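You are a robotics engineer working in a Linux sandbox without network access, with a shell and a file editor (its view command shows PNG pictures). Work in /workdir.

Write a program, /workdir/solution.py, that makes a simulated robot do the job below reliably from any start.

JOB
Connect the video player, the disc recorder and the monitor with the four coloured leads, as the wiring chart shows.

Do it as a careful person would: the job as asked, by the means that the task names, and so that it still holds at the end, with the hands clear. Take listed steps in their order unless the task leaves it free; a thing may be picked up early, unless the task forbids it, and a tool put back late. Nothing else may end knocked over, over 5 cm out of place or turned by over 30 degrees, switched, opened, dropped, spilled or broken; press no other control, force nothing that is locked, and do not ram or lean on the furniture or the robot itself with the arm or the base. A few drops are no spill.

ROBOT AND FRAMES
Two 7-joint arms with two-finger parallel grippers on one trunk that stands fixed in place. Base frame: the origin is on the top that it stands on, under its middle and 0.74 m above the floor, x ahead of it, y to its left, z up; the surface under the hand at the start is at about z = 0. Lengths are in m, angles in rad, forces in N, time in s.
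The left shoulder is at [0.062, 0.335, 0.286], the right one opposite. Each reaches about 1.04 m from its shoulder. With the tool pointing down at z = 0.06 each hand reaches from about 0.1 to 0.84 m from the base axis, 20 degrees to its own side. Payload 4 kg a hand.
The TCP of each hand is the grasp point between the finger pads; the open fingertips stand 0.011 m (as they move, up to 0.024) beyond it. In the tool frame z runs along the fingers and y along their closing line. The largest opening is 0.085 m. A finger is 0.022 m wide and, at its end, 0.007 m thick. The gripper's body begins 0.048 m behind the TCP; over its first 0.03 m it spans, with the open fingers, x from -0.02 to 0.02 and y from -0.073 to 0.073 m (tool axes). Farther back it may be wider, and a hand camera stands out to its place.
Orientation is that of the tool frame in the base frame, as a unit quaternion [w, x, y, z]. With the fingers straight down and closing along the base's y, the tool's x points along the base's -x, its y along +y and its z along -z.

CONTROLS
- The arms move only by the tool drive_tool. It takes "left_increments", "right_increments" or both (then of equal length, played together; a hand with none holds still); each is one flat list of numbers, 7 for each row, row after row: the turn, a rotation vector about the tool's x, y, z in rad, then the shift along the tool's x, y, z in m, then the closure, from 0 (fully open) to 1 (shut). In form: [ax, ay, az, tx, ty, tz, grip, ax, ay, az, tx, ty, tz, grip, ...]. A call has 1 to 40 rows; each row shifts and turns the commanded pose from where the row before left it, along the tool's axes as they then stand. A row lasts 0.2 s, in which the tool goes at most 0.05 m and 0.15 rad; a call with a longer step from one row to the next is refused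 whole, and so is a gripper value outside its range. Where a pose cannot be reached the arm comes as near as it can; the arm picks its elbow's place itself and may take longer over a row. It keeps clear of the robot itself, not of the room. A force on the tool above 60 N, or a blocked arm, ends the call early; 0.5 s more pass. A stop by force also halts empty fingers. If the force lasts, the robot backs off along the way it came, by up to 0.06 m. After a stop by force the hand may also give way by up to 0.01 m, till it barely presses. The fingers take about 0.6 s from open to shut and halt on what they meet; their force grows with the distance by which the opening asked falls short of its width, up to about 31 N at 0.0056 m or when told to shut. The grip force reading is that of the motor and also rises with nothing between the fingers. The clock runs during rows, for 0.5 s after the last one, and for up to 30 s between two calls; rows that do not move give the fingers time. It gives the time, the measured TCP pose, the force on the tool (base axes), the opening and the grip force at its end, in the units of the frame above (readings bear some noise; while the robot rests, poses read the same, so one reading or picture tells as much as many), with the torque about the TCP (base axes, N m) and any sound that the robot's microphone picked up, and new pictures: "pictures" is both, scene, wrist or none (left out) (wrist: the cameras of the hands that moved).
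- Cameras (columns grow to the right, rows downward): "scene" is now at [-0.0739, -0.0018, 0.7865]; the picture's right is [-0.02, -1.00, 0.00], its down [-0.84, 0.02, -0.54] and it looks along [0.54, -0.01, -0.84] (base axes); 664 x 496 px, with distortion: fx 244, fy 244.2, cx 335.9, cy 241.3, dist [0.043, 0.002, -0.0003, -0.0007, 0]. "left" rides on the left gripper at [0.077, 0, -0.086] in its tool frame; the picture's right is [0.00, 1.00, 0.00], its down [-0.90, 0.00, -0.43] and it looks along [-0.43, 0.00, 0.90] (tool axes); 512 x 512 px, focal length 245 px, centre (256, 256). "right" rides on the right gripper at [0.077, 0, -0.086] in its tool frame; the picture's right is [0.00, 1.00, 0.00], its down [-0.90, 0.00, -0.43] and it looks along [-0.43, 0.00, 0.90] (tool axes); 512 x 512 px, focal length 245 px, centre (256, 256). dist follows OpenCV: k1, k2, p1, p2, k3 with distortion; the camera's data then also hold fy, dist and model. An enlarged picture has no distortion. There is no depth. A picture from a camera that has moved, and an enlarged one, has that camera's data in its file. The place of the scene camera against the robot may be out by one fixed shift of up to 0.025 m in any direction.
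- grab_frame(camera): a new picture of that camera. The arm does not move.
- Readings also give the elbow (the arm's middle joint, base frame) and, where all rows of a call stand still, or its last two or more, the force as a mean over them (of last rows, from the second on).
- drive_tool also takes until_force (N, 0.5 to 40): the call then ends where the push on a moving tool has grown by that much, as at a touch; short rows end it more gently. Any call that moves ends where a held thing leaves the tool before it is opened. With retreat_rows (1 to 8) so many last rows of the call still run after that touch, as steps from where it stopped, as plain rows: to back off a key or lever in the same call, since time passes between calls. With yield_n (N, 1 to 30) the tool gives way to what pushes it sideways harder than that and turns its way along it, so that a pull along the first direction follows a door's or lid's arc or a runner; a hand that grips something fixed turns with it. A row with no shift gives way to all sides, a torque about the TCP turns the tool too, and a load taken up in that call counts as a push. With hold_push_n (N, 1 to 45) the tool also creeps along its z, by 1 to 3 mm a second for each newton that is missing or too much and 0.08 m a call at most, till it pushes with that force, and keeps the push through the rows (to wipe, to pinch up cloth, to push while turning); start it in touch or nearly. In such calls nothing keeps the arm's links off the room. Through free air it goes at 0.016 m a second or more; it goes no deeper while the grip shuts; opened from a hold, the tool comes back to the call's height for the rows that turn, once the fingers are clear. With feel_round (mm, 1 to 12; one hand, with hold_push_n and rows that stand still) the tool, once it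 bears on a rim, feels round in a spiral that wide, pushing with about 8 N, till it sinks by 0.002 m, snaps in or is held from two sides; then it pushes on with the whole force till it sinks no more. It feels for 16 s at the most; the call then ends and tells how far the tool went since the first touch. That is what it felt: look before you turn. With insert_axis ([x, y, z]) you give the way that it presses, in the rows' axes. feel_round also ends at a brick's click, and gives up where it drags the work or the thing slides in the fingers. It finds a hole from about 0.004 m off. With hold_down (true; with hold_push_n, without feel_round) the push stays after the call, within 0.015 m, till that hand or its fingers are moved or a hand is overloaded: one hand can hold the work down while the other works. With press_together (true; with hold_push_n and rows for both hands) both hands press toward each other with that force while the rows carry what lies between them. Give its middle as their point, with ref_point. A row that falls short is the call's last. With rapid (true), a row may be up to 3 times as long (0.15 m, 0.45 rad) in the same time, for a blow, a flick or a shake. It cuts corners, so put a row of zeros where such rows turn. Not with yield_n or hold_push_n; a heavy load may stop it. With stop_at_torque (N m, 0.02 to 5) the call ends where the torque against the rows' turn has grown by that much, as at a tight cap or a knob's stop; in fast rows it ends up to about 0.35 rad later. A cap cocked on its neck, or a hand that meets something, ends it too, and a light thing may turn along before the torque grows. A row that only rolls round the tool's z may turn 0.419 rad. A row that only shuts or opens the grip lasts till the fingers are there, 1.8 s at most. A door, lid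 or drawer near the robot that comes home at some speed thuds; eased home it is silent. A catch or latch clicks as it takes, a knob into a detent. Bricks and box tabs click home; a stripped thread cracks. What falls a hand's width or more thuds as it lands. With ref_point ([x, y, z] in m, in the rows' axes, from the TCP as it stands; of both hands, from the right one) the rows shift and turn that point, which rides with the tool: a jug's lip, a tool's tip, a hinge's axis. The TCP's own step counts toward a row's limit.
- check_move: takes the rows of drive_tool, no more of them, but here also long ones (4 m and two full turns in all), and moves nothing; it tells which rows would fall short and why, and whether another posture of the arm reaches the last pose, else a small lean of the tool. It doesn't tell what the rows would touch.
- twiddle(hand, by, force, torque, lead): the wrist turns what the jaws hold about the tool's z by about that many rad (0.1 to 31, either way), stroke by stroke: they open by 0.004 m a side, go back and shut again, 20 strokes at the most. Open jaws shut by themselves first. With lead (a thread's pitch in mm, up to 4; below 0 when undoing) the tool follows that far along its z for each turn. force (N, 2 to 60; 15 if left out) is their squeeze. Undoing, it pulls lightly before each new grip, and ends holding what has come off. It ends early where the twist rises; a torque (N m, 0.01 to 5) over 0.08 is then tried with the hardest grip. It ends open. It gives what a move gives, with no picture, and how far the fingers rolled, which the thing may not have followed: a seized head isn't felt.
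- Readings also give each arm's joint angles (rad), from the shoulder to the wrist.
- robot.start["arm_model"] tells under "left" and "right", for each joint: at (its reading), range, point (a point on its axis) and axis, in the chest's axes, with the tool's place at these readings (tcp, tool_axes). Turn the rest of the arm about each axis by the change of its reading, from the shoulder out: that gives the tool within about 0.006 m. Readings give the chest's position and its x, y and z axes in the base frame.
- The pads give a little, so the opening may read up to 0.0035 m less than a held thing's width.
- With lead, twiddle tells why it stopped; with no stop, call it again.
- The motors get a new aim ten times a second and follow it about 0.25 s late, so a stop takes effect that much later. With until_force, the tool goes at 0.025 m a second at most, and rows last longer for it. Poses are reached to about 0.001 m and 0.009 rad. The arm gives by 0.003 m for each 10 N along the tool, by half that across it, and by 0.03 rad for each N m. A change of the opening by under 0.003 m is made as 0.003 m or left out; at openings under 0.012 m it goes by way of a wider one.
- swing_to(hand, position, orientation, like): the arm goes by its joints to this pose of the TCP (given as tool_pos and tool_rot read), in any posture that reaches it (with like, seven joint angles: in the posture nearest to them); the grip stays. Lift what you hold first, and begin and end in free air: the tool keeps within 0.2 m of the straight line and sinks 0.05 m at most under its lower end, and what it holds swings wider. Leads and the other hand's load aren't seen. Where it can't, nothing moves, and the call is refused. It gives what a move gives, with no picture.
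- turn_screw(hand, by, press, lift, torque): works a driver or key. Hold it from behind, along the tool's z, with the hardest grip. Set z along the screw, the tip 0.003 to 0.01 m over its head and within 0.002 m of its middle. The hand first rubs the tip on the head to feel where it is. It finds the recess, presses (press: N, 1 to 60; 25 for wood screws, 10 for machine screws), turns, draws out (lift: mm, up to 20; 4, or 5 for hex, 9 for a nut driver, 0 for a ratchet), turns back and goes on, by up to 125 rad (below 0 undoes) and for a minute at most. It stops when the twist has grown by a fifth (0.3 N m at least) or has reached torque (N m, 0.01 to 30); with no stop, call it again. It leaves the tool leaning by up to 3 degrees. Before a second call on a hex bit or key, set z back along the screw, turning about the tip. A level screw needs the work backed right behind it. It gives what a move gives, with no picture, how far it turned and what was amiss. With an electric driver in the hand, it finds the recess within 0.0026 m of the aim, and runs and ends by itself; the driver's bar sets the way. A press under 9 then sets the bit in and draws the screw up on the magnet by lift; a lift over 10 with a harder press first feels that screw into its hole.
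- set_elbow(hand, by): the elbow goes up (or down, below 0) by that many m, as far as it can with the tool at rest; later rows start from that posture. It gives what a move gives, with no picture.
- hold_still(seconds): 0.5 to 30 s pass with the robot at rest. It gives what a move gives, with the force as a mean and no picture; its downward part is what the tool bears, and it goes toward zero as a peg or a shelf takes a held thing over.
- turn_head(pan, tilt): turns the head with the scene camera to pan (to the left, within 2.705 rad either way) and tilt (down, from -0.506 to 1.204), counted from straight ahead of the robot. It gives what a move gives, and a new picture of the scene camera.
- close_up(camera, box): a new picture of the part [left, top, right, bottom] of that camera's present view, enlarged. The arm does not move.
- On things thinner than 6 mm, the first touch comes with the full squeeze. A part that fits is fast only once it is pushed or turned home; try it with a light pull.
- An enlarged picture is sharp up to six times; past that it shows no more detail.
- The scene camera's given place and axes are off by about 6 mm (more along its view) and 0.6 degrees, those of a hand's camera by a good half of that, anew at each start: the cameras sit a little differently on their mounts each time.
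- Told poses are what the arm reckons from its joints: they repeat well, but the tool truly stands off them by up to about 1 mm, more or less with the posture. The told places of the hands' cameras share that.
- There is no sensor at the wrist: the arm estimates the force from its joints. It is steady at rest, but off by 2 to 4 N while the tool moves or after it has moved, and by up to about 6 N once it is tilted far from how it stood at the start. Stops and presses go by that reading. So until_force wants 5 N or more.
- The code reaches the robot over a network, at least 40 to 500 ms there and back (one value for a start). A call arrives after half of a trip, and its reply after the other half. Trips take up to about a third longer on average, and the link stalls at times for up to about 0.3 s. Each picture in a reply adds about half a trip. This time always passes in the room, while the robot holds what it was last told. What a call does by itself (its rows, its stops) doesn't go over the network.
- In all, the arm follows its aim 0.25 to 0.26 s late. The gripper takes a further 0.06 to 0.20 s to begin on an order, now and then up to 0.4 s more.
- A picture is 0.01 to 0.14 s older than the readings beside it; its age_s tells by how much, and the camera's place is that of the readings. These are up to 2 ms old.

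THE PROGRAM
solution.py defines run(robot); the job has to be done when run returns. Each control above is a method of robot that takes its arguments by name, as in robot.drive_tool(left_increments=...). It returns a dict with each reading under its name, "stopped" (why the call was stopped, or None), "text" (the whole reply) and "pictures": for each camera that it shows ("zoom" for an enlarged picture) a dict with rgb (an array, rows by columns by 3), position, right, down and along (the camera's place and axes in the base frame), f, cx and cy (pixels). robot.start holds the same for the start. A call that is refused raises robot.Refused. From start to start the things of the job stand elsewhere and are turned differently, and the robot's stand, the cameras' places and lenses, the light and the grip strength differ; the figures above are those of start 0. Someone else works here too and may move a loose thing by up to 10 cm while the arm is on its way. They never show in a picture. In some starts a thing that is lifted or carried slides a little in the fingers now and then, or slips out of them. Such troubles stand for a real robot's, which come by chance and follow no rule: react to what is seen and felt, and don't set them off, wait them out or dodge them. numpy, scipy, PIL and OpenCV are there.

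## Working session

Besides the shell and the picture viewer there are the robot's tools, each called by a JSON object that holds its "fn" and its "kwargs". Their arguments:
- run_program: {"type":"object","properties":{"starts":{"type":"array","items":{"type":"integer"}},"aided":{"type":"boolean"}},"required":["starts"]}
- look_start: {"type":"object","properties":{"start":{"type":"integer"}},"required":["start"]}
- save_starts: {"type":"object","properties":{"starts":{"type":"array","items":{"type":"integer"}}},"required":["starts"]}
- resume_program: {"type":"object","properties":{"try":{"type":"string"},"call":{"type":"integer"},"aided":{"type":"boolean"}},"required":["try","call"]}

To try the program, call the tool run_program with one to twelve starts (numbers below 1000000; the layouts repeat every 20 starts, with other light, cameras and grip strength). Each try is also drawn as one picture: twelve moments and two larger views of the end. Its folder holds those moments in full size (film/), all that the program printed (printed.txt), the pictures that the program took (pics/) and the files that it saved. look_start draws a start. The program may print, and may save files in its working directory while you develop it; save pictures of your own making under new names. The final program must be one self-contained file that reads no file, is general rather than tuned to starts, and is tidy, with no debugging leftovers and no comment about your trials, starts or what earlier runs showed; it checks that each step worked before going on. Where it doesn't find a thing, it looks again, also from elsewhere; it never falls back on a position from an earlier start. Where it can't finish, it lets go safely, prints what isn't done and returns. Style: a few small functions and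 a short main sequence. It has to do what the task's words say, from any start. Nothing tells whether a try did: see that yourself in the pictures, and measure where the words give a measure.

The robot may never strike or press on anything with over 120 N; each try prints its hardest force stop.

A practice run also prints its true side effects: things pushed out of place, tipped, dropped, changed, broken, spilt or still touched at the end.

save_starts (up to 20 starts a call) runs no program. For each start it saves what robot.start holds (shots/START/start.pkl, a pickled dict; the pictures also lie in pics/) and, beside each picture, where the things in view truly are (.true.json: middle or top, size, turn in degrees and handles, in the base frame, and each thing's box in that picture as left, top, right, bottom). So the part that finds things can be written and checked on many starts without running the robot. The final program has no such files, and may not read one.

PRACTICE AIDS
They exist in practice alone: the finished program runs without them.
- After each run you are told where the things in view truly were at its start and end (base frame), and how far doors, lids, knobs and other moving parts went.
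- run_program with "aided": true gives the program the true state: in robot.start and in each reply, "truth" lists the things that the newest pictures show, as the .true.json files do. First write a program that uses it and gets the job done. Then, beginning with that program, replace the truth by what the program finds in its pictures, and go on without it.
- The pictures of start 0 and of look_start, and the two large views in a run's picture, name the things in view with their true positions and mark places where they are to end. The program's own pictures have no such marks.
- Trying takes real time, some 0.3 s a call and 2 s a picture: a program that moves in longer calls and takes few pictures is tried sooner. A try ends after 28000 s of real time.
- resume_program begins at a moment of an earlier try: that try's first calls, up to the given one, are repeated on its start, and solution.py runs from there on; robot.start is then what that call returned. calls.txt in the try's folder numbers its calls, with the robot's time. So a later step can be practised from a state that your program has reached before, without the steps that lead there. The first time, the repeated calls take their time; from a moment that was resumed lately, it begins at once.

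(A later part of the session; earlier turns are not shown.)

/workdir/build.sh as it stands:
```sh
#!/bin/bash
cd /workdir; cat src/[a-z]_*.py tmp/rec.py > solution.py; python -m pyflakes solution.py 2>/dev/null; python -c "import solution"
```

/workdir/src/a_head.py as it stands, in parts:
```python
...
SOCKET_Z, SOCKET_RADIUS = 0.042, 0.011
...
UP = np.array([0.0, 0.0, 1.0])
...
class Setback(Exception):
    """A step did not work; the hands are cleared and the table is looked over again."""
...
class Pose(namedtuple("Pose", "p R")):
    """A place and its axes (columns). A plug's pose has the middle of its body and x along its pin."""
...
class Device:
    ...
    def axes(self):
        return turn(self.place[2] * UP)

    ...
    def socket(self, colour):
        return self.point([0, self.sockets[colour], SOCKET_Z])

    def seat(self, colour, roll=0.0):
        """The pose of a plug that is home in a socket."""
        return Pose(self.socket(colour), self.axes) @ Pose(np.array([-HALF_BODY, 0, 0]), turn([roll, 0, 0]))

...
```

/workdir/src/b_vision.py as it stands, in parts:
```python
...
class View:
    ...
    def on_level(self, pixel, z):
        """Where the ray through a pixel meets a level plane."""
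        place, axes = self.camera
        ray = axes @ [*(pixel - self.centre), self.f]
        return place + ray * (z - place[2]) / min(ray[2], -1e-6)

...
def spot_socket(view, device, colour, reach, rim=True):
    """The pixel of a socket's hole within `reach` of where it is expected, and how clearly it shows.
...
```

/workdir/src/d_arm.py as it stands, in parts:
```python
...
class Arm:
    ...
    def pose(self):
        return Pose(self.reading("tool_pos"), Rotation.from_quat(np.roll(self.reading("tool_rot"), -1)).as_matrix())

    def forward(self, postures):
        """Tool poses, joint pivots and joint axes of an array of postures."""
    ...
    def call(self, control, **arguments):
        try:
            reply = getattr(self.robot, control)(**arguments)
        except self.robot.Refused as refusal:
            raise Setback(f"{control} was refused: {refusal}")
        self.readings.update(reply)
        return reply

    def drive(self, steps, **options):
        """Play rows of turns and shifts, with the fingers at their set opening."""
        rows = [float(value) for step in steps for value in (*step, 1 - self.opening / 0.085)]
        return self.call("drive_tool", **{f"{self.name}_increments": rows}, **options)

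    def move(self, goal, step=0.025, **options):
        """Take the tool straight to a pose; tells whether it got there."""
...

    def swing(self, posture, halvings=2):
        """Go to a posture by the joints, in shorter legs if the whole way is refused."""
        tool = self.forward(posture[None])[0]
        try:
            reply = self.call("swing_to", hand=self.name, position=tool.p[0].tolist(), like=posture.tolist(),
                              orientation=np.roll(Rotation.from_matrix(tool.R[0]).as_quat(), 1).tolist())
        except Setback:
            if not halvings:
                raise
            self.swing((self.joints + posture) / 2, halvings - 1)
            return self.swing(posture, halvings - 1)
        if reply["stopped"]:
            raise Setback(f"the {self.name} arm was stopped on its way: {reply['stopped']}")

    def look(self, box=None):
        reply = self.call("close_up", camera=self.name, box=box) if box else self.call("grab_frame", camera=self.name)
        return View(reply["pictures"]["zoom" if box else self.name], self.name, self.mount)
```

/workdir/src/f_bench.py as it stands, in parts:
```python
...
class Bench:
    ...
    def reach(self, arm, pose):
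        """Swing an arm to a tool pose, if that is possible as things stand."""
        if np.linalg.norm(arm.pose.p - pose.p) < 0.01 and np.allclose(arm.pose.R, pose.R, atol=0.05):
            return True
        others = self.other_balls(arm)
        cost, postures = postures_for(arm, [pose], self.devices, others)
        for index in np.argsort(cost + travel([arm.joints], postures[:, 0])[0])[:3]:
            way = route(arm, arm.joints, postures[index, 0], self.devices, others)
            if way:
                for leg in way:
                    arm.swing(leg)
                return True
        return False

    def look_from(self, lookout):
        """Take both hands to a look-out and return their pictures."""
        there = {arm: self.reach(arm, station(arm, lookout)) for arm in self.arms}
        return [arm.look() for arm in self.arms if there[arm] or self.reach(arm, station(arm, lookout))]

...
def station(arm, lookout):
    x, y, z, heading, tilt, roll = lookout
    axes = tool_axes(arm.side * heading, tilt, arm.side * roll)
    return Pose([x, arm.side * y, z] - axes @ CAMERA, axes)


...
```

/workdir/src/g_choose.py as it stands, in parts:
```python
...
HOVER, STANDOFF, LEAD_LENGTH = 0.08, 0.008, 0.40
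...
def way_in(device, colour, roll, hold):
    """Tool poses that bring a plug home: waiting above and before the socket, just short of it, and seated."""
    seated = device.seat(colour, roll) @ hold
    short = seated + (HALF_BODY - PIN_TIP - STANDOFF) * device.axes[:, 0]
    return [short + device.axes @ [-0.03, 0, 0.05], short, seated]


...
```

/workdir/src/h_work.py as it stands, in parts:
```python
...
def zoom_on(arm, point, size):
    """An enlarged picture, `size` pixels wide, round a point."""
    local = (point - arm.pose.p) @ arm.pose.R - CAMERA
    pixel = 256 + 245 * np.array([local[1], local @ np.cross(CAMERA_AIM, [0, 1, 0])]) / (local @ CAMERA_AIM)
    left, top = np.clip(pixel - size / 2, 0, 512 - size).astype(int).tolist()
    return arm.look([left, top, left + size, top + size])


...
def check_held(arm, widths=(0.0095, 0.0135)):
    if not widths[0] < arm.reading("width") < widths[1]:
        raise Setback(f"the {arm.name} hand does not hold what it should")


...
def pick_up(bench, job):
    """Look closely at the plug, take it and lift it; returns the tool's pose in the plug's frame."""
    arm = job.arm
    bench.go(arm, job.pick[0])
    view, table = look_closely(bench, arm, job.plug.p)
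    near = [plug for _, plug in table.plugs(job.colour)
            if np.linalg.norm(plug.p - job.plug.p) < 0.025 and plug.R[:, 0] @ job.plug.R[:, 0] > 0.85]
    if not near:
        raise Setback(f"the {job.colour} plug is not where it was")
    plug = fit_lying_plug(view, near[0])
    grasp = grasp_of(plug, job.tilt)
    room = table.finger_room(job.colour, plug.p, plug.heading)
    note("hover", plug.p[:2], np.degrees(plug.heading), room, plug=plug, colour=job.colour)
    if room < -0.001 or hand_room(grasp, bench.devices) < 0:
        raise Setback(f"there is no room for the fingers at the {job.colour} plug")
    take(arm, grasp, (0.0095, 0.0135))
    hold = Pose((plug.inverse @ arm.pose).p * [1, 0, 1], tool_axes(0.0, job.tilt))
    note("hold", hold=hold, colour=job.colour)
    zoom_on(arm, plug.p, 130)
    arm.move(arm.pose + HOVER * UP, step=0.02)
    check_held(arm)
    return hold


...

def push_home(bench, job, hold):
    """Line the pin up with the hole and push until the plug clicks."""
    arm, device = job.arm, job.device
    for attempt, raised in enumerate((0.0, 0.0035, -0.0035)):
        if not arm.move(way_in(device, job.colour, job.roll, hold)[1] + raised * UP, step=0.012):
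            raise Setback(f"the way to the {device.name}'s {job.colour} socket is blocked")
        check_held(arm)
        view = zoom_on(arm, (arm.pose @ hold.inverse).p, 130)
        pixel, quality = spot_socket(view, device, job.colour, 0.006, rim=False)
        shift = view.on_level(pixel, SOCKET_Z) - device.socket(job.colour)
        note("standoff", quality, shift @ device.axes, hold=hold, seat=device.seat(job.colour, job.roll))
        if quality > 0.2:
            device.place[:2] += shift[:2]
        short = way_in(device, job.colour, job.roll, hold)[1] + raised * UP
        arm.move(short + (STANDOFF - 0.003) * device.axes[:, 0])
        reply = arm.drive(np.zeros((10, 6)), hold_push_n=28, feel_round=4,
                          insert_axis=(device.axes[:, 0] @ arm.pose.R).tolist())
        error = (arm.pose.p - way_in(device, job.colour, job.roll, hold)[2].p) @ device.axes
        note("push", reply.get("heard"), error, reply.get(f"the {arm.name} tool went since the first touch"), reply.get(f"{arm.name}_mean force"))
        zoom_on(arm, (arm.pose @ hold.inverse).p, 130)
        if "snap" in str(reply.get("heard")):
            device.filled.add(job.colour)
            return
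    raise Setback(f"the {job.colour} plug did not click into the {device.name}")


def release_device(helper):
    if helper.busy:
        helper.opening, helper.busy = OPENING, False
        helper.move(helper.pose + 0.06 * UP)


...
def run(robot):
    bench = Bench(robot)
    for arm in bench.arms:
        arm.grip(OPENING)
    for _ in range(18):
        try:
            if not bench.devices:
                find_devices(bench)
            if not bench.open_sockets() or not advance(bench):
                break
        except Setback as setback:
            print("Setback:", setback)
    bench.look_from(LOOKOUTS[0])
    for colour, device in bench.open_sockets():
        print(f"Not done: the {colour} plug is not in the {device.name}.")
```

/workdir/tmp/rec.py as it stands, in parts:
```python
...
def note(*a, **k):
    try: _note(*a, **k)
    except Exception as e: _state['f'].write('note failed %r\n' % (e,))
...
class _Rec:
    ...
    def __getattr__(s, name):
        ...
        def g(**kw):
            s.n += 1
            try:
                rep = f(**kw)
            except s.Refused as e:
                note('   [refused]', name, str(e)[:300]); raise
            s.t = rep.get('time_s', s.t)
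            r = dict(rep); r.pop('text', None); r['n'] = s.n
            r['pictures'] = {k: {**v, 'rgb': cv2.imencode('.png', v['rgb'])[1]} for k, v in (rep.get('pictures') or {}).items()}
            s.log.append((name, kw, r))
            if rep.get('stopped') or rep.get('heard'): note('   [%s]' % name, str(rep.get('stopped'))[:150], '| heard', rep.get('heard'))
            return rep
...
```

View /workdir/tmp/o.png

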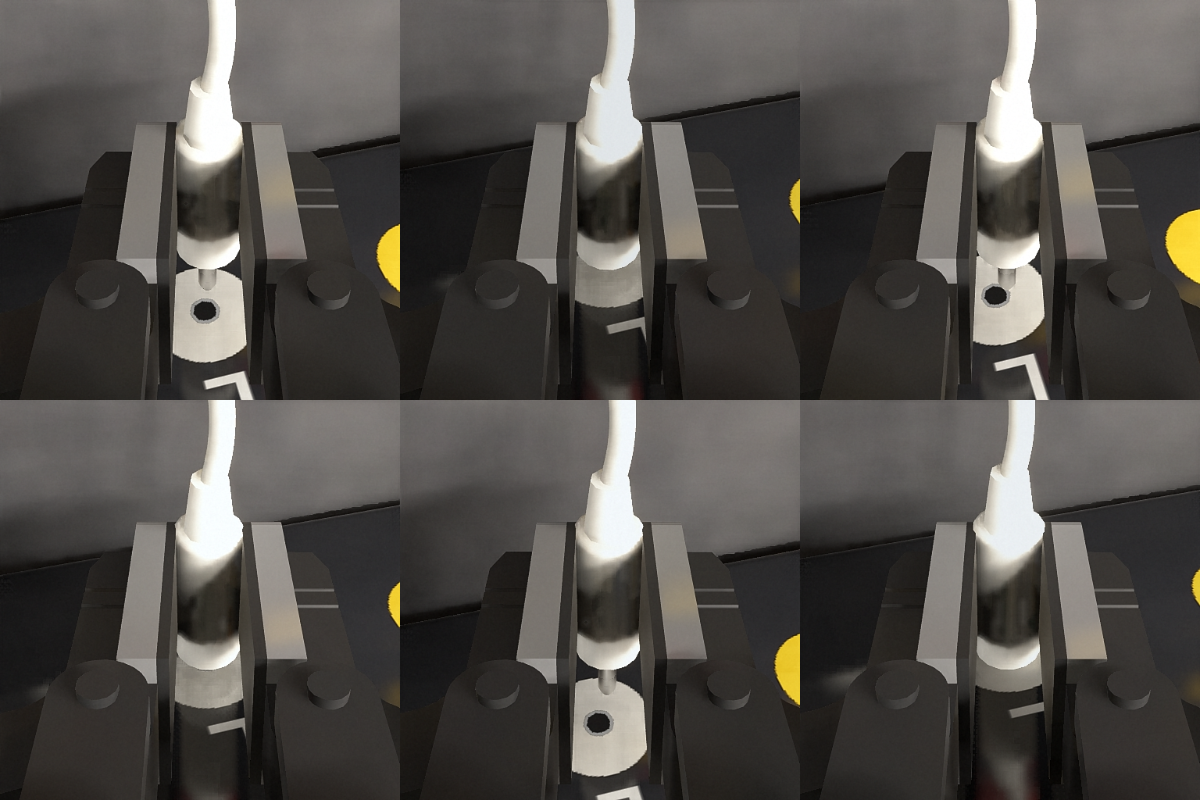

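```bash
cd /workdir && python - <<'E'
import re
def sub(f,a,b):
    s=open(f).read(); assert s.count(a)==1,(f,a,s.count(a)); open(f,'w').write(s.replace(a,b))
s=open('src/d_arm.py').read()
i=s.index('    def swing('); j=s.index('    def look(')
s=s[:i]+'''    def swing(self, posture, halvings=2):
        """Go to a posture by the joints; if that is refused, in shorter legs, and failing that in straight ones."""
        goal = Pose(*(part[0] for part in self.forward(posture[None])[0]))
        try:
            there = not self.call("swing_to", hand=self.name, position=goal.p.tolist(), like=posture.tolist(),
                                  orientation=np.roll(Rotation.from_matrix(goal.R).as_quat(), 1).tolist())["stopped"]
        except Setback:
            if halvings:
                self.swing((self.joints + posture) / 2, halvings - 1)
                return self.swing(posture, halvings - 1)
            there = self.move(goal)
        if not there:
            raise Setback(f"the {self.name} arm was stopped on its way")

'''+s[j:]
open('src/d_arm.py','w').write(s)

sub('src/f_bench.py','''            if way:
                for leg in way:
                    arm.swing(leg)
                return True
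        return False
''','''            if way:
                try:
                    for leg in way:
                        arm.swing(leg)
                except Setback:
                    return False
                return True
        return False
''')
sub('src/f_bench.py','''        there = {arm: self.reach(arm, station(arm, lookout)) for arm in self.arms}
''','''        lowest_first = sorted(self.arms, key=lambda arm: arm.pose.p[2])
        there = {arm: self.reach(arm, station(arm, lookout)) for arm in lowest_first}
''')
s=open('src/h_work.py').read()
i=s.index('def push_home('); j=s.index('def release_device(')
s=s[:i]+'''def press(arm, device, force, **options):
    """Push the held plug straight into a device's front; tells whether it clicked."""
    reply = arm.drive(np.zeros((10, 6)), hold_push_n=force, insert_axis=(device.axes[:, 0] @ arm.pose.R).tolist(), **options)
    note("push", reply.get("heard"), reply.get(f"the {arm.name} tool went since the first touch"), reply.get(f"{arm.name}_mean force"))
    return "snap" in str(reply.get("heard"))


def push_home(bench, job, hold):
    """Line the pin up with the hole and push until the plug clicks."""
    arm, device = job.arm, job.device
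    for raised in (0.0, 0.0035, -0.0035):
        if not arm.move(way_in(device, job.colour, job.roll, hold)[1] + raised * UP, step=0.012):
            raise Setback(f"the way to the {device.name}'s {job.colour} socket is blocked")
        check_held(arm)
        view = zoom_on(arm, (arm.pose @ hold.inverse).p, 130)
        pixel, quality = spot_socket(view, device, job.colour, 0.006, rim=False)
        shift = view.on_level(pixel, SOCKET_Z) - device.socket(job.colour)
        note("standoff", quality, shift @ device.axes, hold=hold, seat=device.seat(job.colour, job.roll))
        if quality > 0.2:
            device.place[:2] += shift[:2]
        _, short, seated = way_in(device, job.colour, job.roll, hold)
        arm.move(short + raised * UP + (STANDOFF - 0.003) * device.axes[:, 0])
        clicked = press(arm, device, 28, feel_round=4)
        note("depth", (arm.pose.p - seated.p) @ device.axes)
        if not clicked and (arm.pose.p - seated.p) @ device.axes[:, 0] > -0.008:
            clicked = press(arm, device, 32)
            note("depth", (arm.pose.p - seated.p) @ device.axes)
        zoom_on(arm, (arm.pose @ hold.inverse).p, 130)
        if clicked:
            device.filled.add(job.colour)
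            return
    raise Setback(f"the {job.colour} plug did not click into the {device.name}")


'''+s[j:]
s=s.replace('''        raise Setback(f"there is no room for the fingers at the {job.colour} plug")''','''        bench.failures.append(plug.p)
        raise Setback(f"there is no room for the fingers at the {job.colour} plug")''')
s=s.replace("range(18)","range(40)")
open('src/h_work.py','w').write(s)
s=open('tmp/rec.py').read()
s=s.replace("if rep.get('stopped') or rep.get('heard'): note(","if (rep.get('stopped') or rep.get('heard')) and not (rep.get('heard') in (None,'snap') and 'it sank' in str(rep.get('stopped'))): note(")
open('tmp/rec.py','w').write(s)
E
./build.sh; grep -n "" runs/012_start3/calls.txt | sed -n 38,44p
```

```text
38:38 87.9 s close_up
39:39 89.0 s drive_tool
40:40 90.4 s drive_tool
41:41 91.6 s drive_tool
42:42 97.5 s swing_to
43:43 99.4 s swing_to
44:44 101.9 s swing_to
```

{"fn": "run_program", "kwargs": {"starts": [6,8,10,11,12,13,14,15,16,17,18,19], "aided": true}}

```text
start 6: the program ran to its end; ended at 833 s after 389 calls; force stops 0; side effects: none; picture: runs/013_start6/film.png
truly, at the start (base frame, m): yellow lead middle [0.355, 0.061, 0.003]; yellow plug middle [0.391, 0.281, 0.006], turned -9.0 degrees; yellow plug middle [0.32, -0.16, 0.006], turned 174.0 degrees; white lead middle [0.4, 0.104, 0.003]; white plug middle [0.437, 0.323, 0.006], turned -10.0 degrees; white plug middle [0.358, -0.116, 0.006], turned 169.0 degrees; red lead middle [0.299, -0.003, 0.003]; red plug middle [0.317, 0.219, 0.006], turned -2.0 degrees; red plug middle [0.272, -0.225, 0.006], turned 173.0 degrees; blue lead middle [0.268, -0.026, 0.003]; blue plug middle [0.207, 0.188, 0.006], turned 16.0 degrees;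 blue plug middle [0.327, -0.24, 0.006], turned -162.0 degrees; video monitor middle [0.578, -0.338, 0.117], turned -91.0 degrees; disc recorder middle [0.569, -0.078, 0.055], turned -90.0 degrees; video player middle [0.582, 0.263, 0.05], turned -92.0 degrees
truly, at the end (base frame, m): yellow lead middle [0.297, 0.035, 0.014]; yellow plug middle [0.447, 0.027, 0.042], turned -112.0 degrees; yellow plug middle [0.322, -0.087, 0.006], turned 49.0 degrees; white lead middle [0.342, 0.08, 0.025]; white plug middle [0.455, 0.177, 0.042], turned -92.0 degrees; white plug middle [0.447, -0.023, 0.042], turned -90.0 degrees; red lead middle [0.346, 0.008, 0.024]; red plug middle [0.453, 0.127, 0.042], turned -86.0 degrees; red plug middle [0.447, -0.073, 0.042], turned -91.0 degrees; blue lead middle [0.348, -0.167, 0.021]; blue plug middle [0.448, -0.138, 0.042], turned 90.0 degrees; blue plug middle [0.457, -0.266, 0.042], turned 89.0 degrees; video monitor middle [0.578, -0.338, 0.117], turned -91.0 degrees; video player middle [0.58, 0.262, 0.05], turned -92.0 degrees
Setback: the white lead does not lie as it seemed
Setback: the white lead does not lie as it seemed
Setback: the right hand does not hold what it should
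Setback: the white plug is not where it was
Setback: the white plug is not where it was
Setback: the white plug is not where it was
Setback: the white plug is not where it was
Setback: the white plug is not where it was
Setback: the white plug is not where it was
Setback: the white lead does not lie as it seemed
Setback: the white plug is not where it was
Setback: the white plug is not where it was
Setback: the white lead does not lie as it seemed

start 8: the program ran to its end; ended at 419 s after 238 calls; force stops 0; side effects: none; picture: runs/013_start8/film.png
truly, at the start (base frame, m): yellow lead middle [0.373, 0.23, 0.003]; yellow plug middle [0.351, 0.452, 0.006], turned 6.0 degrees; yellow plug middle [0.389, 0.008, 0.006], turned -176.0 degrees; white lead middle [0.235, 0.047, 0.004]; white plug middle [0.269, 0.267, 0.006], turned -5.0 degrees; white plug middle [0.195, -0.172, 0.006], turned 170.0 degrees; red lead middle [0.247, 0.117, 0.003]; red plug middle [0.245, 0.34, 0.006], turned 1.0 degrees; red plug middle [0.25, -0.106, 0.006], turned 179.0 degrees; blue lead middle [0.151, 0.053, 0.003]; blue plug middle [0.188, 0.273, 0.006], turned -9.0 degrees; blue plug middle [0.111, -0.166, 0.006], turned 169.0 degrees; video player middle [0.539, 0.311, 0.05], turned -90.0 degrees; disc recorder middle [0.53, -0.028, 0.055], turned -92.0 degrees; video monitor middle [0.463, -0.323, 0.117], turned -114.0 degrees
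truly, at the end (base frame, m): yellow lead middle [0.302, 0.178, 0.021]; yellow plug middle [0.417, 0.271, 0.042], turned 90.0 degrees; yellow plug middle [0.412, 0.081, 0.042], turned -95.0 degrees; white lead middle [0.301, 0.129, 0.022]; white plug middle [0.417, 0.221, 0.042], turned 1.0 degrees; white plug middle [0.41, 0.031, 0.042], turned -92.0 degrees; red lead middle [0.3, 0.081, 0.023]; red plug middle [0.418, 0.171, 0.042], turned -87.0 degrees; red plug middle [0.408, -0.019, 0.042], turned -92.0 degrees; blue lead middle [0.277, -0.125, 0.022]; blue plug middle [0.406, -0.084, 0.042], turned -91.0 degrees; blue plug middle [0.38, -0.21, 0.042], turned -116.0 degrees; video monitor middle [0.463, -0.323, 0.117], turned -114.0 degrees; video player middle [0.539, 0.311, 0.05], turned -90.0 degrees

start 10: the program ran to its end; ended at 533 s after 254 calls; force stops 0; side effects: none; picture: runs/013_start10/film.png
truly, at the start (base frame, m): yellow lead middle [0.391, 0.114, 0.003]; yellow plug middle [0.37, 0.336, 0.006], turned 4.0 degrees; yellow plug middle [0.41, -0.108, 0.006], turned -175.0 degrees; white lead middle [0.401, 0.005, 0.003]; white plug middle [0.425, 0.227, 0.006], turned -6.0 degrees; white plug middle [0.372, -0.216, 0.006], turned 172.0 degrees; red lead middle [0.26, 0.054, 0.003]; red plug middle [0.223, 0.274, 0.006], turned 10.0 degrees; red plug middle [0.293, -0.166, 0.006], turned -172.0 degrees; blue lead middle [0.193, -0.161, 0.003]; blue plug middle [0.189, 0.062, 0.006], turned 1.0 degrees; blue plug middle [0.192, -0.384, 0.006], turned 180.0 degrees; disc recorder middle [0.567, -0.083, 0.055], turned -89.0 degrees; video monitor middle [0.571, -0.353, 0.117], turned -96.0 degrees; video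 player middle [0.587, 0.266, 0.05], turned -89.0 degrees
truly, at the end (base frame, m): yellow lead middle [0.346, 0.118, 0.021]; yellow plug middle [0.466, 0.223, 0.042], turned 91.0 degrees; yellow plug middle [0.445, 0.02, 0.042], turned 94.0 degrees; white lead middle [0.352, 0.08, 0.02]; white plug middle [0.467, 0.173, 0.042], turned -89.0 degrees; white plug middle [0.445, -0.03, 0.042], turned -93.0 degrees; red lead middle [0.346, 0.026, 0.025]; red plug middle [0.468, 0.123, 0.042], turned -87.0 degrees; red plug middle [0.446, -0.08, 0.042], turned -90.0 degrees; blue lead middle [0.335, -0.211, 0.021]; blue plug middle [0.447, -0.145, 0.042], turned -86.0 degrees; blue plug middle [0.459, -0.269, 0.042], turned -93.0 degrees; video monitor middle [0.572, -0.352, 0.117], turned -96.0 degrees; video player middle [0.587, 0.265, 0.05], turned -89.0 degrees

start 11: the program ran to its end; ended at 615 s after 329 calls; force stops 0; side effects: none; picture: runs/013_start11/film.png
truly, at the start (base frame, m): yellow lead middle [0.406, 0.099, 0.003]; yellow plug middle [0.403, 0.322, 0.006], turned 1.0 degrees; yellow plug middle [0.405, -0.124, 0.006], turned 180.0 degrees; white lead middle [0.33, 0.041, 0.003]; white plug middle [0.359, 0.262, 0.006], turned -7.0 degrees; white plug middle [0.297, -0.179, 0.006], turned 171.0 degrees; red lead middle [0.287, 0.148, 0.003]; red plug middle [0.296, 0.371, 0.006], turned -2.0 degrees; red plug middle [0.273, -0.074, 0.006], turned 173.0 degrees; blue lead middle [0.27, -0.073, 0.003]; blue plug middle [0.254, 0.149, 0.006], turned 4.0 degrees; blue plug middle [0.281, -0.296, 0.006], turned -177.0 degrees; video player middle [0.553, 0.272, 0.05], turned -86.0 degrees; disc recorder middle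 [0.563, -0.073, 0.055], turned -89.0 degrees; video monitor middle [0.507, -0.375, 0.117], turned -120.0 degrees
truly, at the end (base frame, m): yellow lead middle [0.326, 0.122, 0.019]; yellow plug middle [0.434, 0.224, 0.042], turned 94.0 degrees; yellow plug middle [0.439, 0.03, 0.042], turned 92.0 degrees; white lead middle [0.328, 0.075, 0.021]; white plug middle [0.437, 0.174, 0.042], turned 92.0 degrees; white plug middle [0.44, -0.02, 0.042], turned -92.0 degrees; red lead middle [0.329, 0.026, 0.022]; red plug middle [0.441, 0.124, 0.042], turned -84.0 degrees; red plug middle [0.441, -0.07, 0.042], turned -91.0 degrees; blue lead middle [0.324, -0.167, 0.021]; blue plug middle [0.442, -0.135, 0.042], turned -88.0 degrees; blue plug middle [0.435, -0.254, 0.042], turned -139.0 degrees; video monitor middle [0.507, -0.375, 0.117], turned -120.0 degrees; video player middle [0.553, 0.272, 0.05], turned -86.0 degrees
Setback: the red plug is not where it was
Setback: the yellow plug is not where it was
Setback: the yellow plug is not where it was
Setback: the yellow plug is not where it was
Setback: the yellow plug is not where it was
Setback: there is no room for the fingers at the white plug

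start 12: the program ran to its end; ended at 477 s after 264 calls; force stops 0; side effects: none; picture: runs/013_start12/film.png
truly, at the start (base frame, m): yellow lead middle [0.38, 0.093, 0.003]; yellow plug middle [0.363, 0.316, 0.006], turned 4.0 degrees; yellow plug middle [0.392, -0.129, 0.006], turned -176.0 degrees; white lead middle [0.31, -0.004, 0.003]; white plug middle [0.341, 0.214, 0.006], turned -1.0 degrees; white plug middle [0.278, -0.223, 0.006], turned 173.0 degrees; red lead middle [0.344, 0.014, 0.003]; red plug middle [0.286, 0.229, 0.006], turned 7.0 degrees; red plug middle [0.402, -0.201, 0.006], turned -164.0 degrees; blue lead middle [0.193, -0.074, 0.003]; blue plug middle [0.221, 0.147, 0.006], turned -7.0 degrees; blue plug middle [0.161, -0.295, 0.006], turned 171.0 degrees; disc recorder middle [0.585, -0.075, 0.055], turned -90.0 degrees; video player middle [0.559, 0.275, 0.05], turned -91.0 degrees; video monitor middle [0.583, -0.354, 0.117], turned -90.0 degrees
truly, at the end (base frame, m): yellow lead middle [0.341, 0.127, 0.022]; yellow plug middle [0.436, 0.237, 0.042], turned 87.0 degrees; yellow plug middle [0.465, 0.03, 0.042], turned -91.0 degrees; white lead middle [0.341, 0.075, 0.02]; white plug middle [0.435, 0.187, 0.042], turned 86.0 degrees; white plug middle [0.464, -0.02, 0.042], turned -93.0 degrees; red lead middle [0.343, 0.045, 0.022]; red plug middle [0.434, 0.137, 0.042], turned 92.0 degrees; red plug middle [0.464, -0.07, 0.042], turned -109.0 degrees; blue lead middle [0.349, -0.213, 0.02]; blue plug middle [0.464, -0.135, 0.042], turned 88.0 degrees; blue plug middle [0.464, -0.285, 0.042], turned 91.0 degrees; video monitor middle [0.586, -0.355, 0.117], turned -90.0 degrees; video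 player middle [0.559, 0.275, 0.05], turned -91.0 degrees
Setback: the way to the monitor's blue socket is blocked
Setback: the left hand does not hold what it should

start 13: the program ran to its end; ended at 1408 s after 699 calls; force stops 0; side effects: none; picture: runs/013_start13/film.png
truly, at the start (base frame, m): yellow lead middle [0.302, 0.054, 0.003]; yellow plug middle [0.292, 0.276, 0.006], turned 2.0 degrees; yellow plug middle [0.307, -0.169, 0.006], turned -179.0 degrees; white lead middle [0.253, 0.059, 0.003]; white plug middle [0.237, 0.281, 0.006], turned 4.0 degrees; white plug middle [0.266, -0.164, 0.006], turned -177.0 degrees; red lead middle [0.155, -0.004, 0.003]; red plug middle [0.118, 0.216, 0.006], turned 11.0 degrees; red plug middle [0.189, -0.224, 0.006], turned -172.0 degrees; blue lead middle [0.14, -0.211, 0.003]; blue plug middle [0.159, 0.011, 0.006], turned -174.0 degrees; video monitor middle [0.426, -0.453, 0.117], turned -96.0 degrees; disc recorder middle [0.468, -0.18, 0.055], turned -90.0 degrees; video player middle [0.459, 0.177, 0.05], turned -82.0 degrees
truly, at the end (base frame, m): yellow lead middle [0.233, 0.012, 0.022]; yellow plug middle [0.344, 0.12, 0.042], turned -80.0 degrees; yellow plug middle [0.346, -0.076, 0.042], turned -91.0 degrees; white lead middle [0.236, -0.029, 0.023]; white plug middle [0.352, 0.07, 0.042], turned -80.0 degrees; white plug middle [0.346, -0.126, 0.042], turned -91.0 degrees; red lead middle [0.242, -0.089, 0.023]; red plug middle [0.359, 0.021, 0.042], turned 31.0 degrees; red plug middle [0.346, -0.176, 0.042], turned -90.0 degrees; blue lead middle [0.178, -0.223, 0.004]; blue plug middle [0.265, -0.092, 0.006], turned -90.0 degrees; blue plug middle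 [0.279, -0.386, 0.006], turned 49.0 degrees; video monitor middle [0.426, -0.453, 0.117], turned -96.0 degrees; disc recorder middle [0.468, -0.18, 0.055], turned -90.0 degrees; video player middle [0.459, 0.177, 0.05], turned -82.0 degrees
Not done: the blue plug is not in the monitor.
Not done: the blue plug is not in the recorder.

start 14: the program ran to its end; ended at 448 s after 237 calls; force stops 0; side effects: none; picture: runs/013_start14/film.png
truly, at the start (base frame, m): yellow lead middle [0.389, -0.024, 0.003]; yellow plug middle [0.398, 0.199, 0.006], turned -2.0 degrees; yellow plug middle [0.375, -0.247, 0.006], turned 176.0 degrees; white lead middle [0.276, -0.118, 0.003]; white plug middle [0.263, 0.105, 0.006], turned 4.0 degrees; white plug middle [0.286, -0.341, 0.006], turned -178.0 degrees; red lead middle [0.22, -0.039, 0.003]; red plug middle [0.263, 0.179, 0.006], turned -11.0 degrees; red plug middle [0.174, -0.258, 0.006], turned 167.0 degrees; blue lead middle [0.176, -0.125, 0.003]; blue plug middle [0.213, 0.095, 0.006], turned -10.0 degrees; blue plug middle [0.134, -0.344, 0.006], turned 169.0 degrees; video monitor middle [0.558, -0.397, 0.117], turned -99.0 degrees; disc recorder middle [0.584, -0.116, 0.055], turned -91.0 degrees; video player middle [0.584, 0.226, 0.05], turned -91.0 degrees
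truly, at the end (base frame, m): yellow lead middle [0.353, 0.091, 0.02]; yellow plug middle [0.461, 0.189, 0.042], turned 88.0 degrees; yellow plug middle [0.465, -0.009, 0.042], turned -95.0 degrees; white lead middle [0.351, 0.041, 0.022]; white plug middle [0.46, 0.139, 0.042], turned -87.0 degrees; white plug middle [0.464, -0.059, 0.042], turned -92.0 degrees; red lead middle [0.365, -0.044, 0.025]; red plug middle [0.46, 0.088, 0.042], turned -89.0 degrees; red plug middle [0.463, -0.109, 0.042], turned -92.0 degrees; blue lead middle [0.345, -0.21, 0.021]; blue plug middle [0.462, -0.174, 0.042], turned -91.0 degrees; blue plug middle [0.448, -0.31, 0.042], turned -99.0 degrees; video monitor middle [0.558, -0.397, 0.117], turned -99.0 degrees; video player middle [0.584, 0.226, 0.05], turned -91.0 degrees

start 15: the program ran to its end; ended at 591 s after 276 calls; force stops 0; side effects: none; picture: runs/013_start15/film.png
truly, at the start (base frame, m): yellow lead middle [0.354, -0.072, 0.003]; yellow plug middle [0.386, 0.149, 0.006], turned -10.0 degrees; yellow plug middle [0.307, -0.29, 0.006], turned 163.0 degrees; white lead middle [0.331, 0.014, 0.003]; white plug middle [0.348, 0.236, 0.006], turned -3.0 degrees; white plug middle [0.294, -0.206, 0.006], turned 167.0 degrees; red lead middle [0.242, -0.096, 0.003]; red plug middle [0.281, 0.123, 0.006], turned -13.0 degrees; red plug middle [0.181, -0.308, 0.006], turned 156.0 degrees; blue lead middle [0.205, -0.173, 0.003]; blue plug middle [0.213, 0.047, 0.006], turned -15.0 degrees; blue plug middle [0.203, -0.392, 0.006], turned 168.0 degrees; video player middle [0.563, 0.172, 0.05], turned -91.0 degrees; video monitor middle [0.585, -0.445, 0.117], turned -90.0 degrees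; disc recorder middle [0.56, -0.18, 0.055], turned -93.0 degrees; leaflet middle [0.834, -0.1, 0.133], turned 90.0 degrees
truly, at the end (base frame, m): yellow lead middle [0.332, 0.028, 0.026]; yellow plug middle [0.44, 0.135, 0.042], turned -92.0 degrees; yellow plug middle [0.445, -0.068, 0.042], turned -95.0 degrees; white lead middle [0.33, -0.013, 0.022]; white plug middle [0.439, 0.085, 0.042], turned -90.0 degrees; white plug middle [0.442, -0.118, 0.042], turned -95.0 degrees; red lead middle [0.327, -0.067, 0.026]; red plug middle [0.438, 0.035, 0.042], turned -86.0 degrees; red plug middle [0.439, -0.168, 0.042], turned -95.0 degrees; blue lead middle [0.335, -0.309, 0.022]; blue plug middle [0.435, -0.233, 0.042], turned -95.0 degrees; blue plug middle [0.467, -0.371, 0.042], turned -96.0 degrees; disc recorder middle [0.561, -0.18, 0.055], turned -93.0 degrees; video player middle [0.563, 0.172, 0.05], turned -91.0 degrees; video monitor middle [0.587, -0.443, 0.117], turned -91.0 degrees

start 16: the program ran to its end; ended at 473 s after 265 calls; force stops 0; side effects: none; picture: runs/013_start16/film.png
truly, at the start (base frame, m): yellow lead middle [0.415, 0.016, 0.003]; yellow plug middle [0.412, 0.239, 0.006], turned 1.0 degrees; yellow plug middle [0.413, -0.207, 0.006], turned 180.0 degrees; white lead middle [0.326, -0.013, 0.003]; white plug middle [0.338, 0.21, 0.006], turned -3.0 degrees; white plug middle [0.309, -0.235, 0.006], turned 176.0 degrees; red lead middle [0.285, 0.027, 0.003]; red plug middle [0.29, 0.25, 0.006], turned -1.0 degrees; red plug middle [0.276, -0.196, 0.006], turned 177.0 degrees; blue lead middle [0.221, -0.101, 0.003]; blue plug middle [0.235, 0.121, 0.006], turned -4.0 degrees; blue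 plug middle [0.203, -0.324, 0.006], turned 175.0 degrees; video monitor middle [0.547, -0.388, 0.117], turned -90.0 degrees; disc recorder middle [0.579, -0.128, 0.055], turned -92.0 degrees; video player middle [0.552, 0.214, 0.05], turned -91.0 degrees
truly, at the end (base frame, m): yellow lead middle [0.333, 0.069, 0.025]; yellow plug middle [0.429, 0.175, 0.042], turned -91.0 degrees; yellow plug middle [0.461, -0.019, 0.042], turned -93.0 degrees; white lead middle [0.333, 0.022, 0.021]; white plug middle [0.428, 0.125, 0.042], turned -93.0 degrees; white plug middle [0.459, -0.069, 0.042], turned -122.0 degrees; red lead middle [0.331, -0.022, 0.022]; red plug middle [0.428, 0.075, 0.042], turned -81.0 degrees; red plug middle [0.458, -0.119, 0.042], turned -92.0 degrees; blue lead middle [0.323, -0.245, 0.022]; blue plug middle [0.455, -0.184, 0.042], turned -93.0 degrees; blue plug middle [0.425, -0.319, 0.042], turned -93.0 degrees; video monitor middle [0.547, -0.388, 0.117], turned -90.0 degrees; video player middle [0.552, 0.214, 0.05], turned -91.0 degrees
Setback: the right hand does not hold what it should

start 17: the program ran to its end; ended at 470 s after 223 calls; force stops 0; side effects: none; picture: runs/013_start17/film.png
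truly, at the start (base frame, m): yellow lead middle [0.366, 0.158, 0.004]; yellow plug middle [0.351, 0.38, 0.006], turned 180.0 degrees; yellow plug middle [0.385, -0.064, 0.006], turned 3.0 degrees; white lead middle [0.357, 0.069, 0.003]; white plug middle [0.37, 0.29, 0.006], turned 0.0 degrees; white plug middle [0.339, -0.153, 0.006], turned 176.0 degrees; red lead middle [0.269, 0.025, 0.008]; red plug middle [0.262, 0.248, 0.006], turned 2.0 degrees; red plug middle [0.258, -0.199, 0.006], turned 179.0 degrees; blue lead middle [0.264, -0.086, 0.003]; blue plug middle [0.229, 0.131, 0.006], turned 0.0 degrees; blue plug middle [0.325, -0.298, 0.006], turned -169.0 degrees; disc recorder middle [0.585, -0.025, 0.055], turned -90.0 degrees; video monitor middle [0.568, -0.302, 0.117], turned -101.0 degrees; video player middle [0.552, 0.315, 0.05], turned -94.0 degrees
truly, at the end (base frame, m): yellow lead middle [0.337, 0.175, 0.021]; yellow plug middle [0.427, 0.283, 0.042], turned 85.0 degrees; yellow plug middle [0.463, 0.08, 0.042], turned 91.0 degrees; white lead middle [0.335, 0.129, 0.023]; white plug middle [0.424, 0.234, 0.042], turned -94.0 degrees; white plug middle [0.463, 0.03, 0.042], turned -92.0 degrees; red lead middle [0.332, 0.078, 0.027]; red plug middle [0.42, 0.184, 0.042], turned -94.0 degrees; red plug middle [0.463, -0.02, 0.042], turned -90.0 degrees; blue lead middle [0.345, -0.143, 0.021]; blue plug middle [0.463, -0.085, 0.042], turned 67.0 degrees; blue plug middle [0.463, -0.209, 0.042], turned 78.0 degrees; video monitor middle [0.569, -0.302, 0.117], turned -101.0 degrees; video player middle [0.552, 0.315, 0.05], turned -94.0 degrees

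start 18: the program ran to its end; ended at 475 s after 258 calls; force stops 0; side effects: none; picture: runs/013_start18/film.png
truly, at the start (base frame, m): yellow lead middle [0.404, 0.099, 0.003]; yellow plug middle [0.419, 0.321, 0.006], turned -5.0 degrees; yellow plug middle [0.414, -0.123, 0.006], turned -169.0 degrees; white lead middle [0.368, -0.056, 0.003]; white plug middle [0.367, 0.167, 0.006], turned 1.0 degrees; white plug middle [0.365, -0.278, 0.006], turned 179.0 degrees; red lead middle [0.255, -0.051, 0.004]; red plug middle [0.216, 0.161, 0.006], turned 27.0 degrees; red plug middle [0.244, -0.272, 0.006], turned -167.0 degrees; blue lead middle [0.25, -0.161, 0.003]; blue plug middle [0.191, 0.053, 0.006], turned 16.0 degrees; blue plug middle [0.351, -0.356, 0.006], turned -143.0 degrees; video player middle [0.578, 0.225, 0.05], turned -88.0 degrees; video monitor middle [0.549, -0.402, 0.117], turned -93.0 degrees; disc recorder middle [0.569, -0.116, 0.055], turned -87.0 degrees
truly, at the end (base frame, m): yellow lead middle [0.338, 0.088, 0.023]; yellow plug middle [0.457, 0.181, 0.042], turned -88.0 degrees; yellow plug middle [0.441, -0.017, 0.042], turned -87.0 degrees; white lead middle [0.341, 0.03, 0.022]; white plug middle [0.459, 0.131, 0.042], turned -86.0 degrees; white plug middle [0.444, -0.067, 0.042], turned -88.0 degrees; red lead middle [0.342, -0.018, 0.024]; red plug middle [0.46, 0.081, 0.042], turned -85.0 degrees; red plug middle [0.447, -0.117, 0.042], turned -87.0 degrees; blue lead middle [0.325, -0.251, 0.022]; blue plug middle [0.45, -0.182, 0.042], turned -86.0 degrees; blue plug middle [0.433, -0.326, 0.042], turned -95.0 degrees; video monitor middle [0.551, -0.402, 0.117], turned -93.0 degrees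; video player middle [0.578, 0.225, 0.05], turned -88.0 degrees
Setback: the red plug is not where it was

start 19: the program ran to its end; ended at 477 s after 258 calls; force stops 0; side effects: none; picture: runs/013_start19/film.png
truly, at the start (base frame, m): yellow lead middle [0.403, 0.127, 0.003]; yellow plug middle [0.412, 0.35, 0.006], turned -2.0 degrees; yellow plug middle [0.39, -0.095, 0.006], turned 177.0 degrees; white lead middle [0.357, 0.215, 0.003]; white plug middle [0.364, 0.437, 0.006], turned -2.0 degrees; white plug middle [0.345, -0.008, 0.006], turned 177.0 degrees; red lead middle [0.247, -0.005, 0.003]; red plug middle [0.233, 0.217, 0.006], turned 4.0 degrees; red plug middle [0.257, -0.228, 0.006], turned -178.0 degrees; blue lead middle [0.325, -0.029, 0.003]; blue plug middle [0.308, 0.193, 0.006], turned 5.0 degrees; blue plug middle [0.339, -0.252, 0.006], turned -177.0 degrees; video player middle [0.582, 0.322, 0.05], turned -88.0 degrees; video monitor middle [0.539, -0.305, 0.117], turned -101.0 degrees; disc recorder middle [0.585, -0.025, 0.055], turned -90.0 degrees
truly, at the end (base frame, m): yellow lead middle [0.351, 0.174, 0.022]; yellow plug middle [0.461, 0.278, 0.042], turned -88.0 degrees; yellow plug middle [0.464, 0.08, 0.042], turned -91.0 degrees; white lead middle [0.354, 0.14, 0.02]; white plug middle [0.463, 0.228, 0.042], turned 89.0 degrees; white plug middle [0.464, 0.03, 0.042], turned -94.0 degrees; red lead middle [0.353, 0.079, 0.022]; red plug middle [0.464, 0.178, 0.042], turned 91.0 degrees; red plug middle [0.464, -0.02, 0.042], turned -92.0 degrees; blue lead middle [0.332, -0.135, 0.021]; blue plug middle [0.463, -0.085, 0.042], turned -98.0 degrees; blue plug middle [0.434,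 -0.212, 0.042], turned 79.0 degrees; video monitor middle [0.54, -0.305, 0.117], turned -101.0 degrees; video player middle [0.582, 0.322, 0.05], turned -88.0 degrees
Setback: the blue plug is not where it was
```

```bash
cd /workdir && grep -v -E "follow|brace|down |hold$|depth" runs/013_start6/notes.txt | cut -c1-130; python tmp/an.py runs/013_start6
```

```text
  20 t= 42.1 survey 6 23 0.156 {recorder:[0.458 -0.0782 0.0088] player:[0.471 0.267 -0.0387] monitor:[0.468 -0.336 -0.0147]} [[0.0
  22 t= 42.1 rank rp:0 wp:1 yp:1 yr:3 wr:1 rr:1 bm:2 br:2
  22 t= 42.1 job red player left -1.923 0.200 0.0000 [0.317 0.216] 86 0.900
  24 t= 51.1 hover [0.316 0.217] 84 0.0401
  27 t= 55.5 gripped 0.0119
  36 t= 72.4 standoff 0.159 [-0.0004 -0.0003 0.0000]
  38 t= 78.4 push snap [0.0150 -0.0012 0.0016] [-14 1.870 2.070]
  46 t= 90.3 rank wp:0 yp:1 yr:3 wr:1 rr:0 bm:2 br:3
  46 t= 90.3 drag white right -0.546 plug [0.435 0.323] 80 at [0.434 0.317] 30 0.350 [-0.0900 0.0300] 0.0000
  50 t=102.5 PRINT Setback: the white lead does not lie as it seemed
  55 t=111.4 rank wp:1 yp:1 yr:3 wr:1 rr:0 bm:2 br:3
  55 t=111.4 job red recorder right -1.791 0.350 -0.0000 [0.273 -0.208] -96 0.800
  57 t=119.9 hover [0.272 -0.210] -97 0.0135
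  60 t=124.5 gripped 0.0119
  70 t=142.1 standoff 0.518 [0.0009 -0.0003 0.0000]
  72 t=148.0 push snap [0.0156 0.0005 -0.0015] [-12 -0.400 0.460]
  80 t=159.5 rank wp:1 yp:1 yr:3 wr:1 bm:2 br:2
  80 t=159.5 drag white left -0.284 plug [0.435 0.321] 80 at [0.427 0.296] 30 0.150 [-0.0300 0.0600] 0.0000
  82 t=166.0 PRINT Setback: the white lead does not lie as it seemed
  85 t=169.8 rank wp:1 yp:1 yr:3 wr:1 bm:2 br:2
  85 t=169.8 drag white right -0.564 plug [0.435 0.321] 80 at [0.433 0.316] 30 0.350 [-0.0900 0.0300] 0.0000
  89 t=181.8 pinch [0.0051 -0.0088 0.0000] 0.0260
  92 t=186.1 gripped 0.0000
  94 t=189.1 PRINT Setback: the right hand does not hold what it should
  98 t=196.4 rank wp:1 yp:0 yr:3 wr:0 bm:2 br:2
  98 t=196.4 job yellow player left -2.471 0.200 0.250 [0.390 0.279] 80 0.700
 100 t=202.5 hover [0.390 0.278] 80 0.0184
 103 t=206.9 gripped 0.0116
 113 t=224.9 standoff 0.715 [0.0000 -0.0000 0.0000]
 115 t=230.6 push snap [0.0139 -0.0007 0.0004] [-13 0.560 1.310]
 123 t=243.0 rank wp:0 yr:3 wr:0 bm:1 br:1
 123 t=243.0 job white player right -1.689 0.200 -0.0000 [0.358 -0.108] -96 0.800
 125 t=250.4 PRINT Setback: the white plug is not where it was
 128 t=255.0 rank wp:1 yr:3 wr:0 bm:1 br:1
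 128 t=255.0 job white recorder right -0.467 0.200 -0.0000 [0.176 -0.597] 92 1.400
 130 t=263.6 PRINT Setback: the white plug is not where it was
 133 t=270.2 rank wp:1 yr:3 wr:1 bm:1 br:1
 133 t=270.2 job white player right -1.805 0.200 -0.0000 [0.358 -0.108] -96 0.800
 135 t=276.8 PRINT Setback: the white plug is not where it was
 138 t=281.4 rank wp:5 yr:3 wr:0 bm:1 br:1
 138 t=281.4 job white recorder right 0.211 0.200 -0.0000 [0.380 -0.600] 97 1.600
 141 t=292.3 PRINT Setback: the white plug is not where it was
 145 t=301.1 rank wp:5 yr:3 wr:1 bm:1 br:1
 145 t=301.1 job white recorder right -0.465 0.200 -0.0000 [0.174 -0.597] 92 1.400
 147 t=309.6 PRINT Setback: the white plug is not where it was
 150 t=316.1 rank wp:5 yr:3 wr:5 bm:1 br:1
 150 t=316.1 job blue monitor right -1.316 0.350 -0.500 [0.326 -0.234] -74 0.700
 152 t=323.3 hover [0.326 -0.235] -76 0.0500
 155 t=328.1 gripped 0.0119
 164 t=345.7 standoff 0.573 [-0.0000 -0.0002 -0.0000]
 166 t=351.8 push snap [0.0146 0.0000 0.0000] [-13 1.530 0.170]
 175 t=366.0 rank wp:5 yr:4 wr:1 br:1
 175 t=366.0 job white recorder right 0.310 0.200 -0.0000 [0.383 -0.600] 97 1.600
 178 t=377.3 PRINT Setback: the white plug is not where it was
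 182 t=386.2 rank wp:5 yr:4 wr:5 br:1
 182 t=386.2 job blue recorder left -1.018 0.350 0.0000 [0.254 0.0885] 109 1.100
 184 t=395.5 hover [0.254 0.0885] 108 0.0227
 187 t=400.5 gripped 0.0119
 198 t=422.7 standoff 0.496 [-0.0010 -0.0002 0.0000]
 200 t=428.5 push snap [0.0137 -0.0002 0.0000] [-10 1.360 2.300]
 209 t=441.7 rank wp:5 yr:3 wr:5
 209 t=441.7 drag yellow right -0.599 plug [0.418 0.222] 29 at [0.380 0.186] 45 0.150 [-0.0900 0.0000] 0.0000
 212 t=451.4 pinch [-0.0045 0.0045 0.0000] 0.0115
 215 t=457.5 gripped 0.0019
 217 t=460.5    [drive_tool] None | heard pop
 217 t=460.5 dragged 0.0019 [0.100 0.200 -0.700]
 224 t=471.7 rank wp:6 yr:3 wr:5
 224 t=471.7 drag yellow left -1.215 plug [0.324 -0.126] -74 at [0.318 0.0492] 105 0.150 [0.0000 0.0300] -0.700
 226 t=479.6 pinch [0.0016 0.0004 0.0000] 0.0155
 229 t=483.7 gripped 0.0027
 231 t=486.5 dragged 0.0027 [0.900 1.100 0.800]
 237 t=494.6 rank wp:5 yr:5 wr:5
 237 t=494.6 drag white right -0.581 plug [0.358 -0.108] -96 at [0.373 -0.0379] -105 0.150 [-0.120 0.0300] 0.0000
 239 t=503.7 PRINT Setback: the white lead does not lie as it seemed
 242 t=510.1 rank wp:5 yr:5 wr:5
 242 t=510.1 drag white left -1.252 plug [0.358 -0.108] -96 at [0.380 -0.0173] 75 0.150 [-0.120 0.0300] 0.0000
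 244 t=517.1 pinch [0.0012 -0.0003 0.0000] 0.0130
 247 t=521.7 gripped 0.0027
 249 t=525.1 dragged 0.0027 [2.300 1.800 -0.800]
 255 t=534.2 rank wp:0 yr:5 wr:3
 255 t=534.2 drag white left 0.668 plug [0.426 0.270] 86 at [0.427 0.268] -45 0.350 [-0.0900 0.0900] -0.700
 258 t=563.5 pinch [0.0002 0.0002 0.0000] 0.0412
 261 t=567.9 gripped 0.0116
 263 t=571.9 dragged 0.0116 [0.500 -1.700 -0.500]
 270 t=586.2 rank wp:0 yr:0 wr:3
 270 t=586.2 job white player left -1.484 0.200 0.250 [0.338 0.375] 92 0.600
 272 t=592.1 hover [0.338 0.376] 93 0.0500
 275 t=596.5 gripped 0.0119
 285 t=613.5 standoff 0.598 [-0.0024 -0.0011 0.0000]
 287 t=619.8 push snap [0.0145 -0.0009 0.0007] [-13 -0.0900 0.610]
 295 t=632.1 rank yr:0 wr:3
 295 t=632.1 job yellow recorder left -3.034 0.200 0.0000 [0.413 0.320] 63 0.400
 297 t=637.6 hover [0.413 0.319] 62 0.0500
 300 t=642.0 gripped 0.0119
 311 t=659.7 standoff 0.610 [0.0004 0.0000 0.0000]
 313 t=666.0 push snap [0.0155 -0.0001 0.0004] [-13 1.440 1.750]
 321 t=677.9 rank wr:3
 321 t=677.9 drag white left -0.858 plug [0.278 -0.136] -79 at [0.268 -0.0810] 90 0.150 [-0.0600 0.0600] 0.0000
 324 t=689.9 pinch [-0.0005 0.0000 0.0000] 0.0140
 327 t=694.2 gripped 0.0024
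 329 t=697.0 dragged 0.0024 [0.200 2.700 0.500]
 336 t=710.0 rank wr:0
 336 t=710.0 job white recorder right -1.132 0.350 -0.0000 [0.184 -0.115] -114 1.300
 338 t=719.0 PRINT Setback: the white plug is not where it was
 341 t=726.1 rank wr:1
 341 t=726.1 job white recorder right -1.143 0.350 -0.0000 [0.184 -0.115] -114 1.300
 343 t=734.9 PRINT Setback: the white plug is not where it was
 346 t=742.0 rank wr:5
 346 t=742.0 drag white right -0.649 plug [0.184 -0.115] -114 at [0.201 -0.0833] -120 0.150 [0.0300 0.0300] 0.0000
 348 t=750.8 PRINT Setback: the white lead does not lie as it seemed
 351 t=757.6 rank wr:5
 351 t=757.6 drag white right -0.697 plug [0.186 -0.114] -114 at [0.216 -0.0533] -120 0.150 [0.0000 0.0300] 0.700
 353 t=766.8 pinch [0.0038 -0.0022 0.0000] 0.0119
 356 t=771.1 gripped 0.0027
 358 t=774.0 dragged 0.0027 [-0.500 -1.900 -0.400]
 364 t=783.7 rank wr:0
 364 t=783.7 job white recorder right -1.312 0.350 -0.0000 [0.201 -0.129] -114 1.100
 366 t=791.9 hover [0.200 -0.132] -111 0.0500
 369 t=796.4 gripped 0.0119
 379 t=815.0 standoff 0.648 [0.0014 0.0005 0.0000]
 381 t=820.7 push snap [0.0137 0.0004 0.0002] [-13 -0.180 1.510]
 389 t=832.6 END real 1387 s, cpu 69 s
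runs/013_start6
rp l: [2.5 0.  0. ] [ 2.1  0.4 -0.2] [ 2.9  0.5 -0.5] [snap] [ 0.5  0.6 -0.2]
rr r: [1.8 0.6 0.1] [2.2 0.1 0.5] [ 2.2 -0.2  0.5] [snap] [-0.9  0.4  2.8]
yp l: [ 2.1 -0.5 -0. ] [ 2.   0.4 -0.1] [2.  0.1 0.5] [snap] [0.5 0.3 0.4]
bm r: [1.8 0.7 0. ] [2.  0.4 0.3] [ 2.2 -0.1  0. ] [snap] [ 0.7 -0.2  1.3]
br l: [ 1.3 -0.8  0. ] [2.6 0.1 0. ] [ 2.3 -0.1  0.7] [snap] [0.8 0.7 0.8]
wp l: [ 2.4 -0.6 -0. ] [ 2.9 -0.1 -0. ] [2.1 1.  0.5] [snap] [1.1 0.4 0.1]
yr l: [ 2.8 -0.4  0. ] [2.8 0.  0.6] [3.1 0.6 0.9] [snap] [0.7 0.2 1.2]
wr r: [1.9 0.1 0.1] [ 2.8  0.4 -0.5] [ 2.7 -0.4 -0.4] [snap] [0.9 0.  1.6]
```

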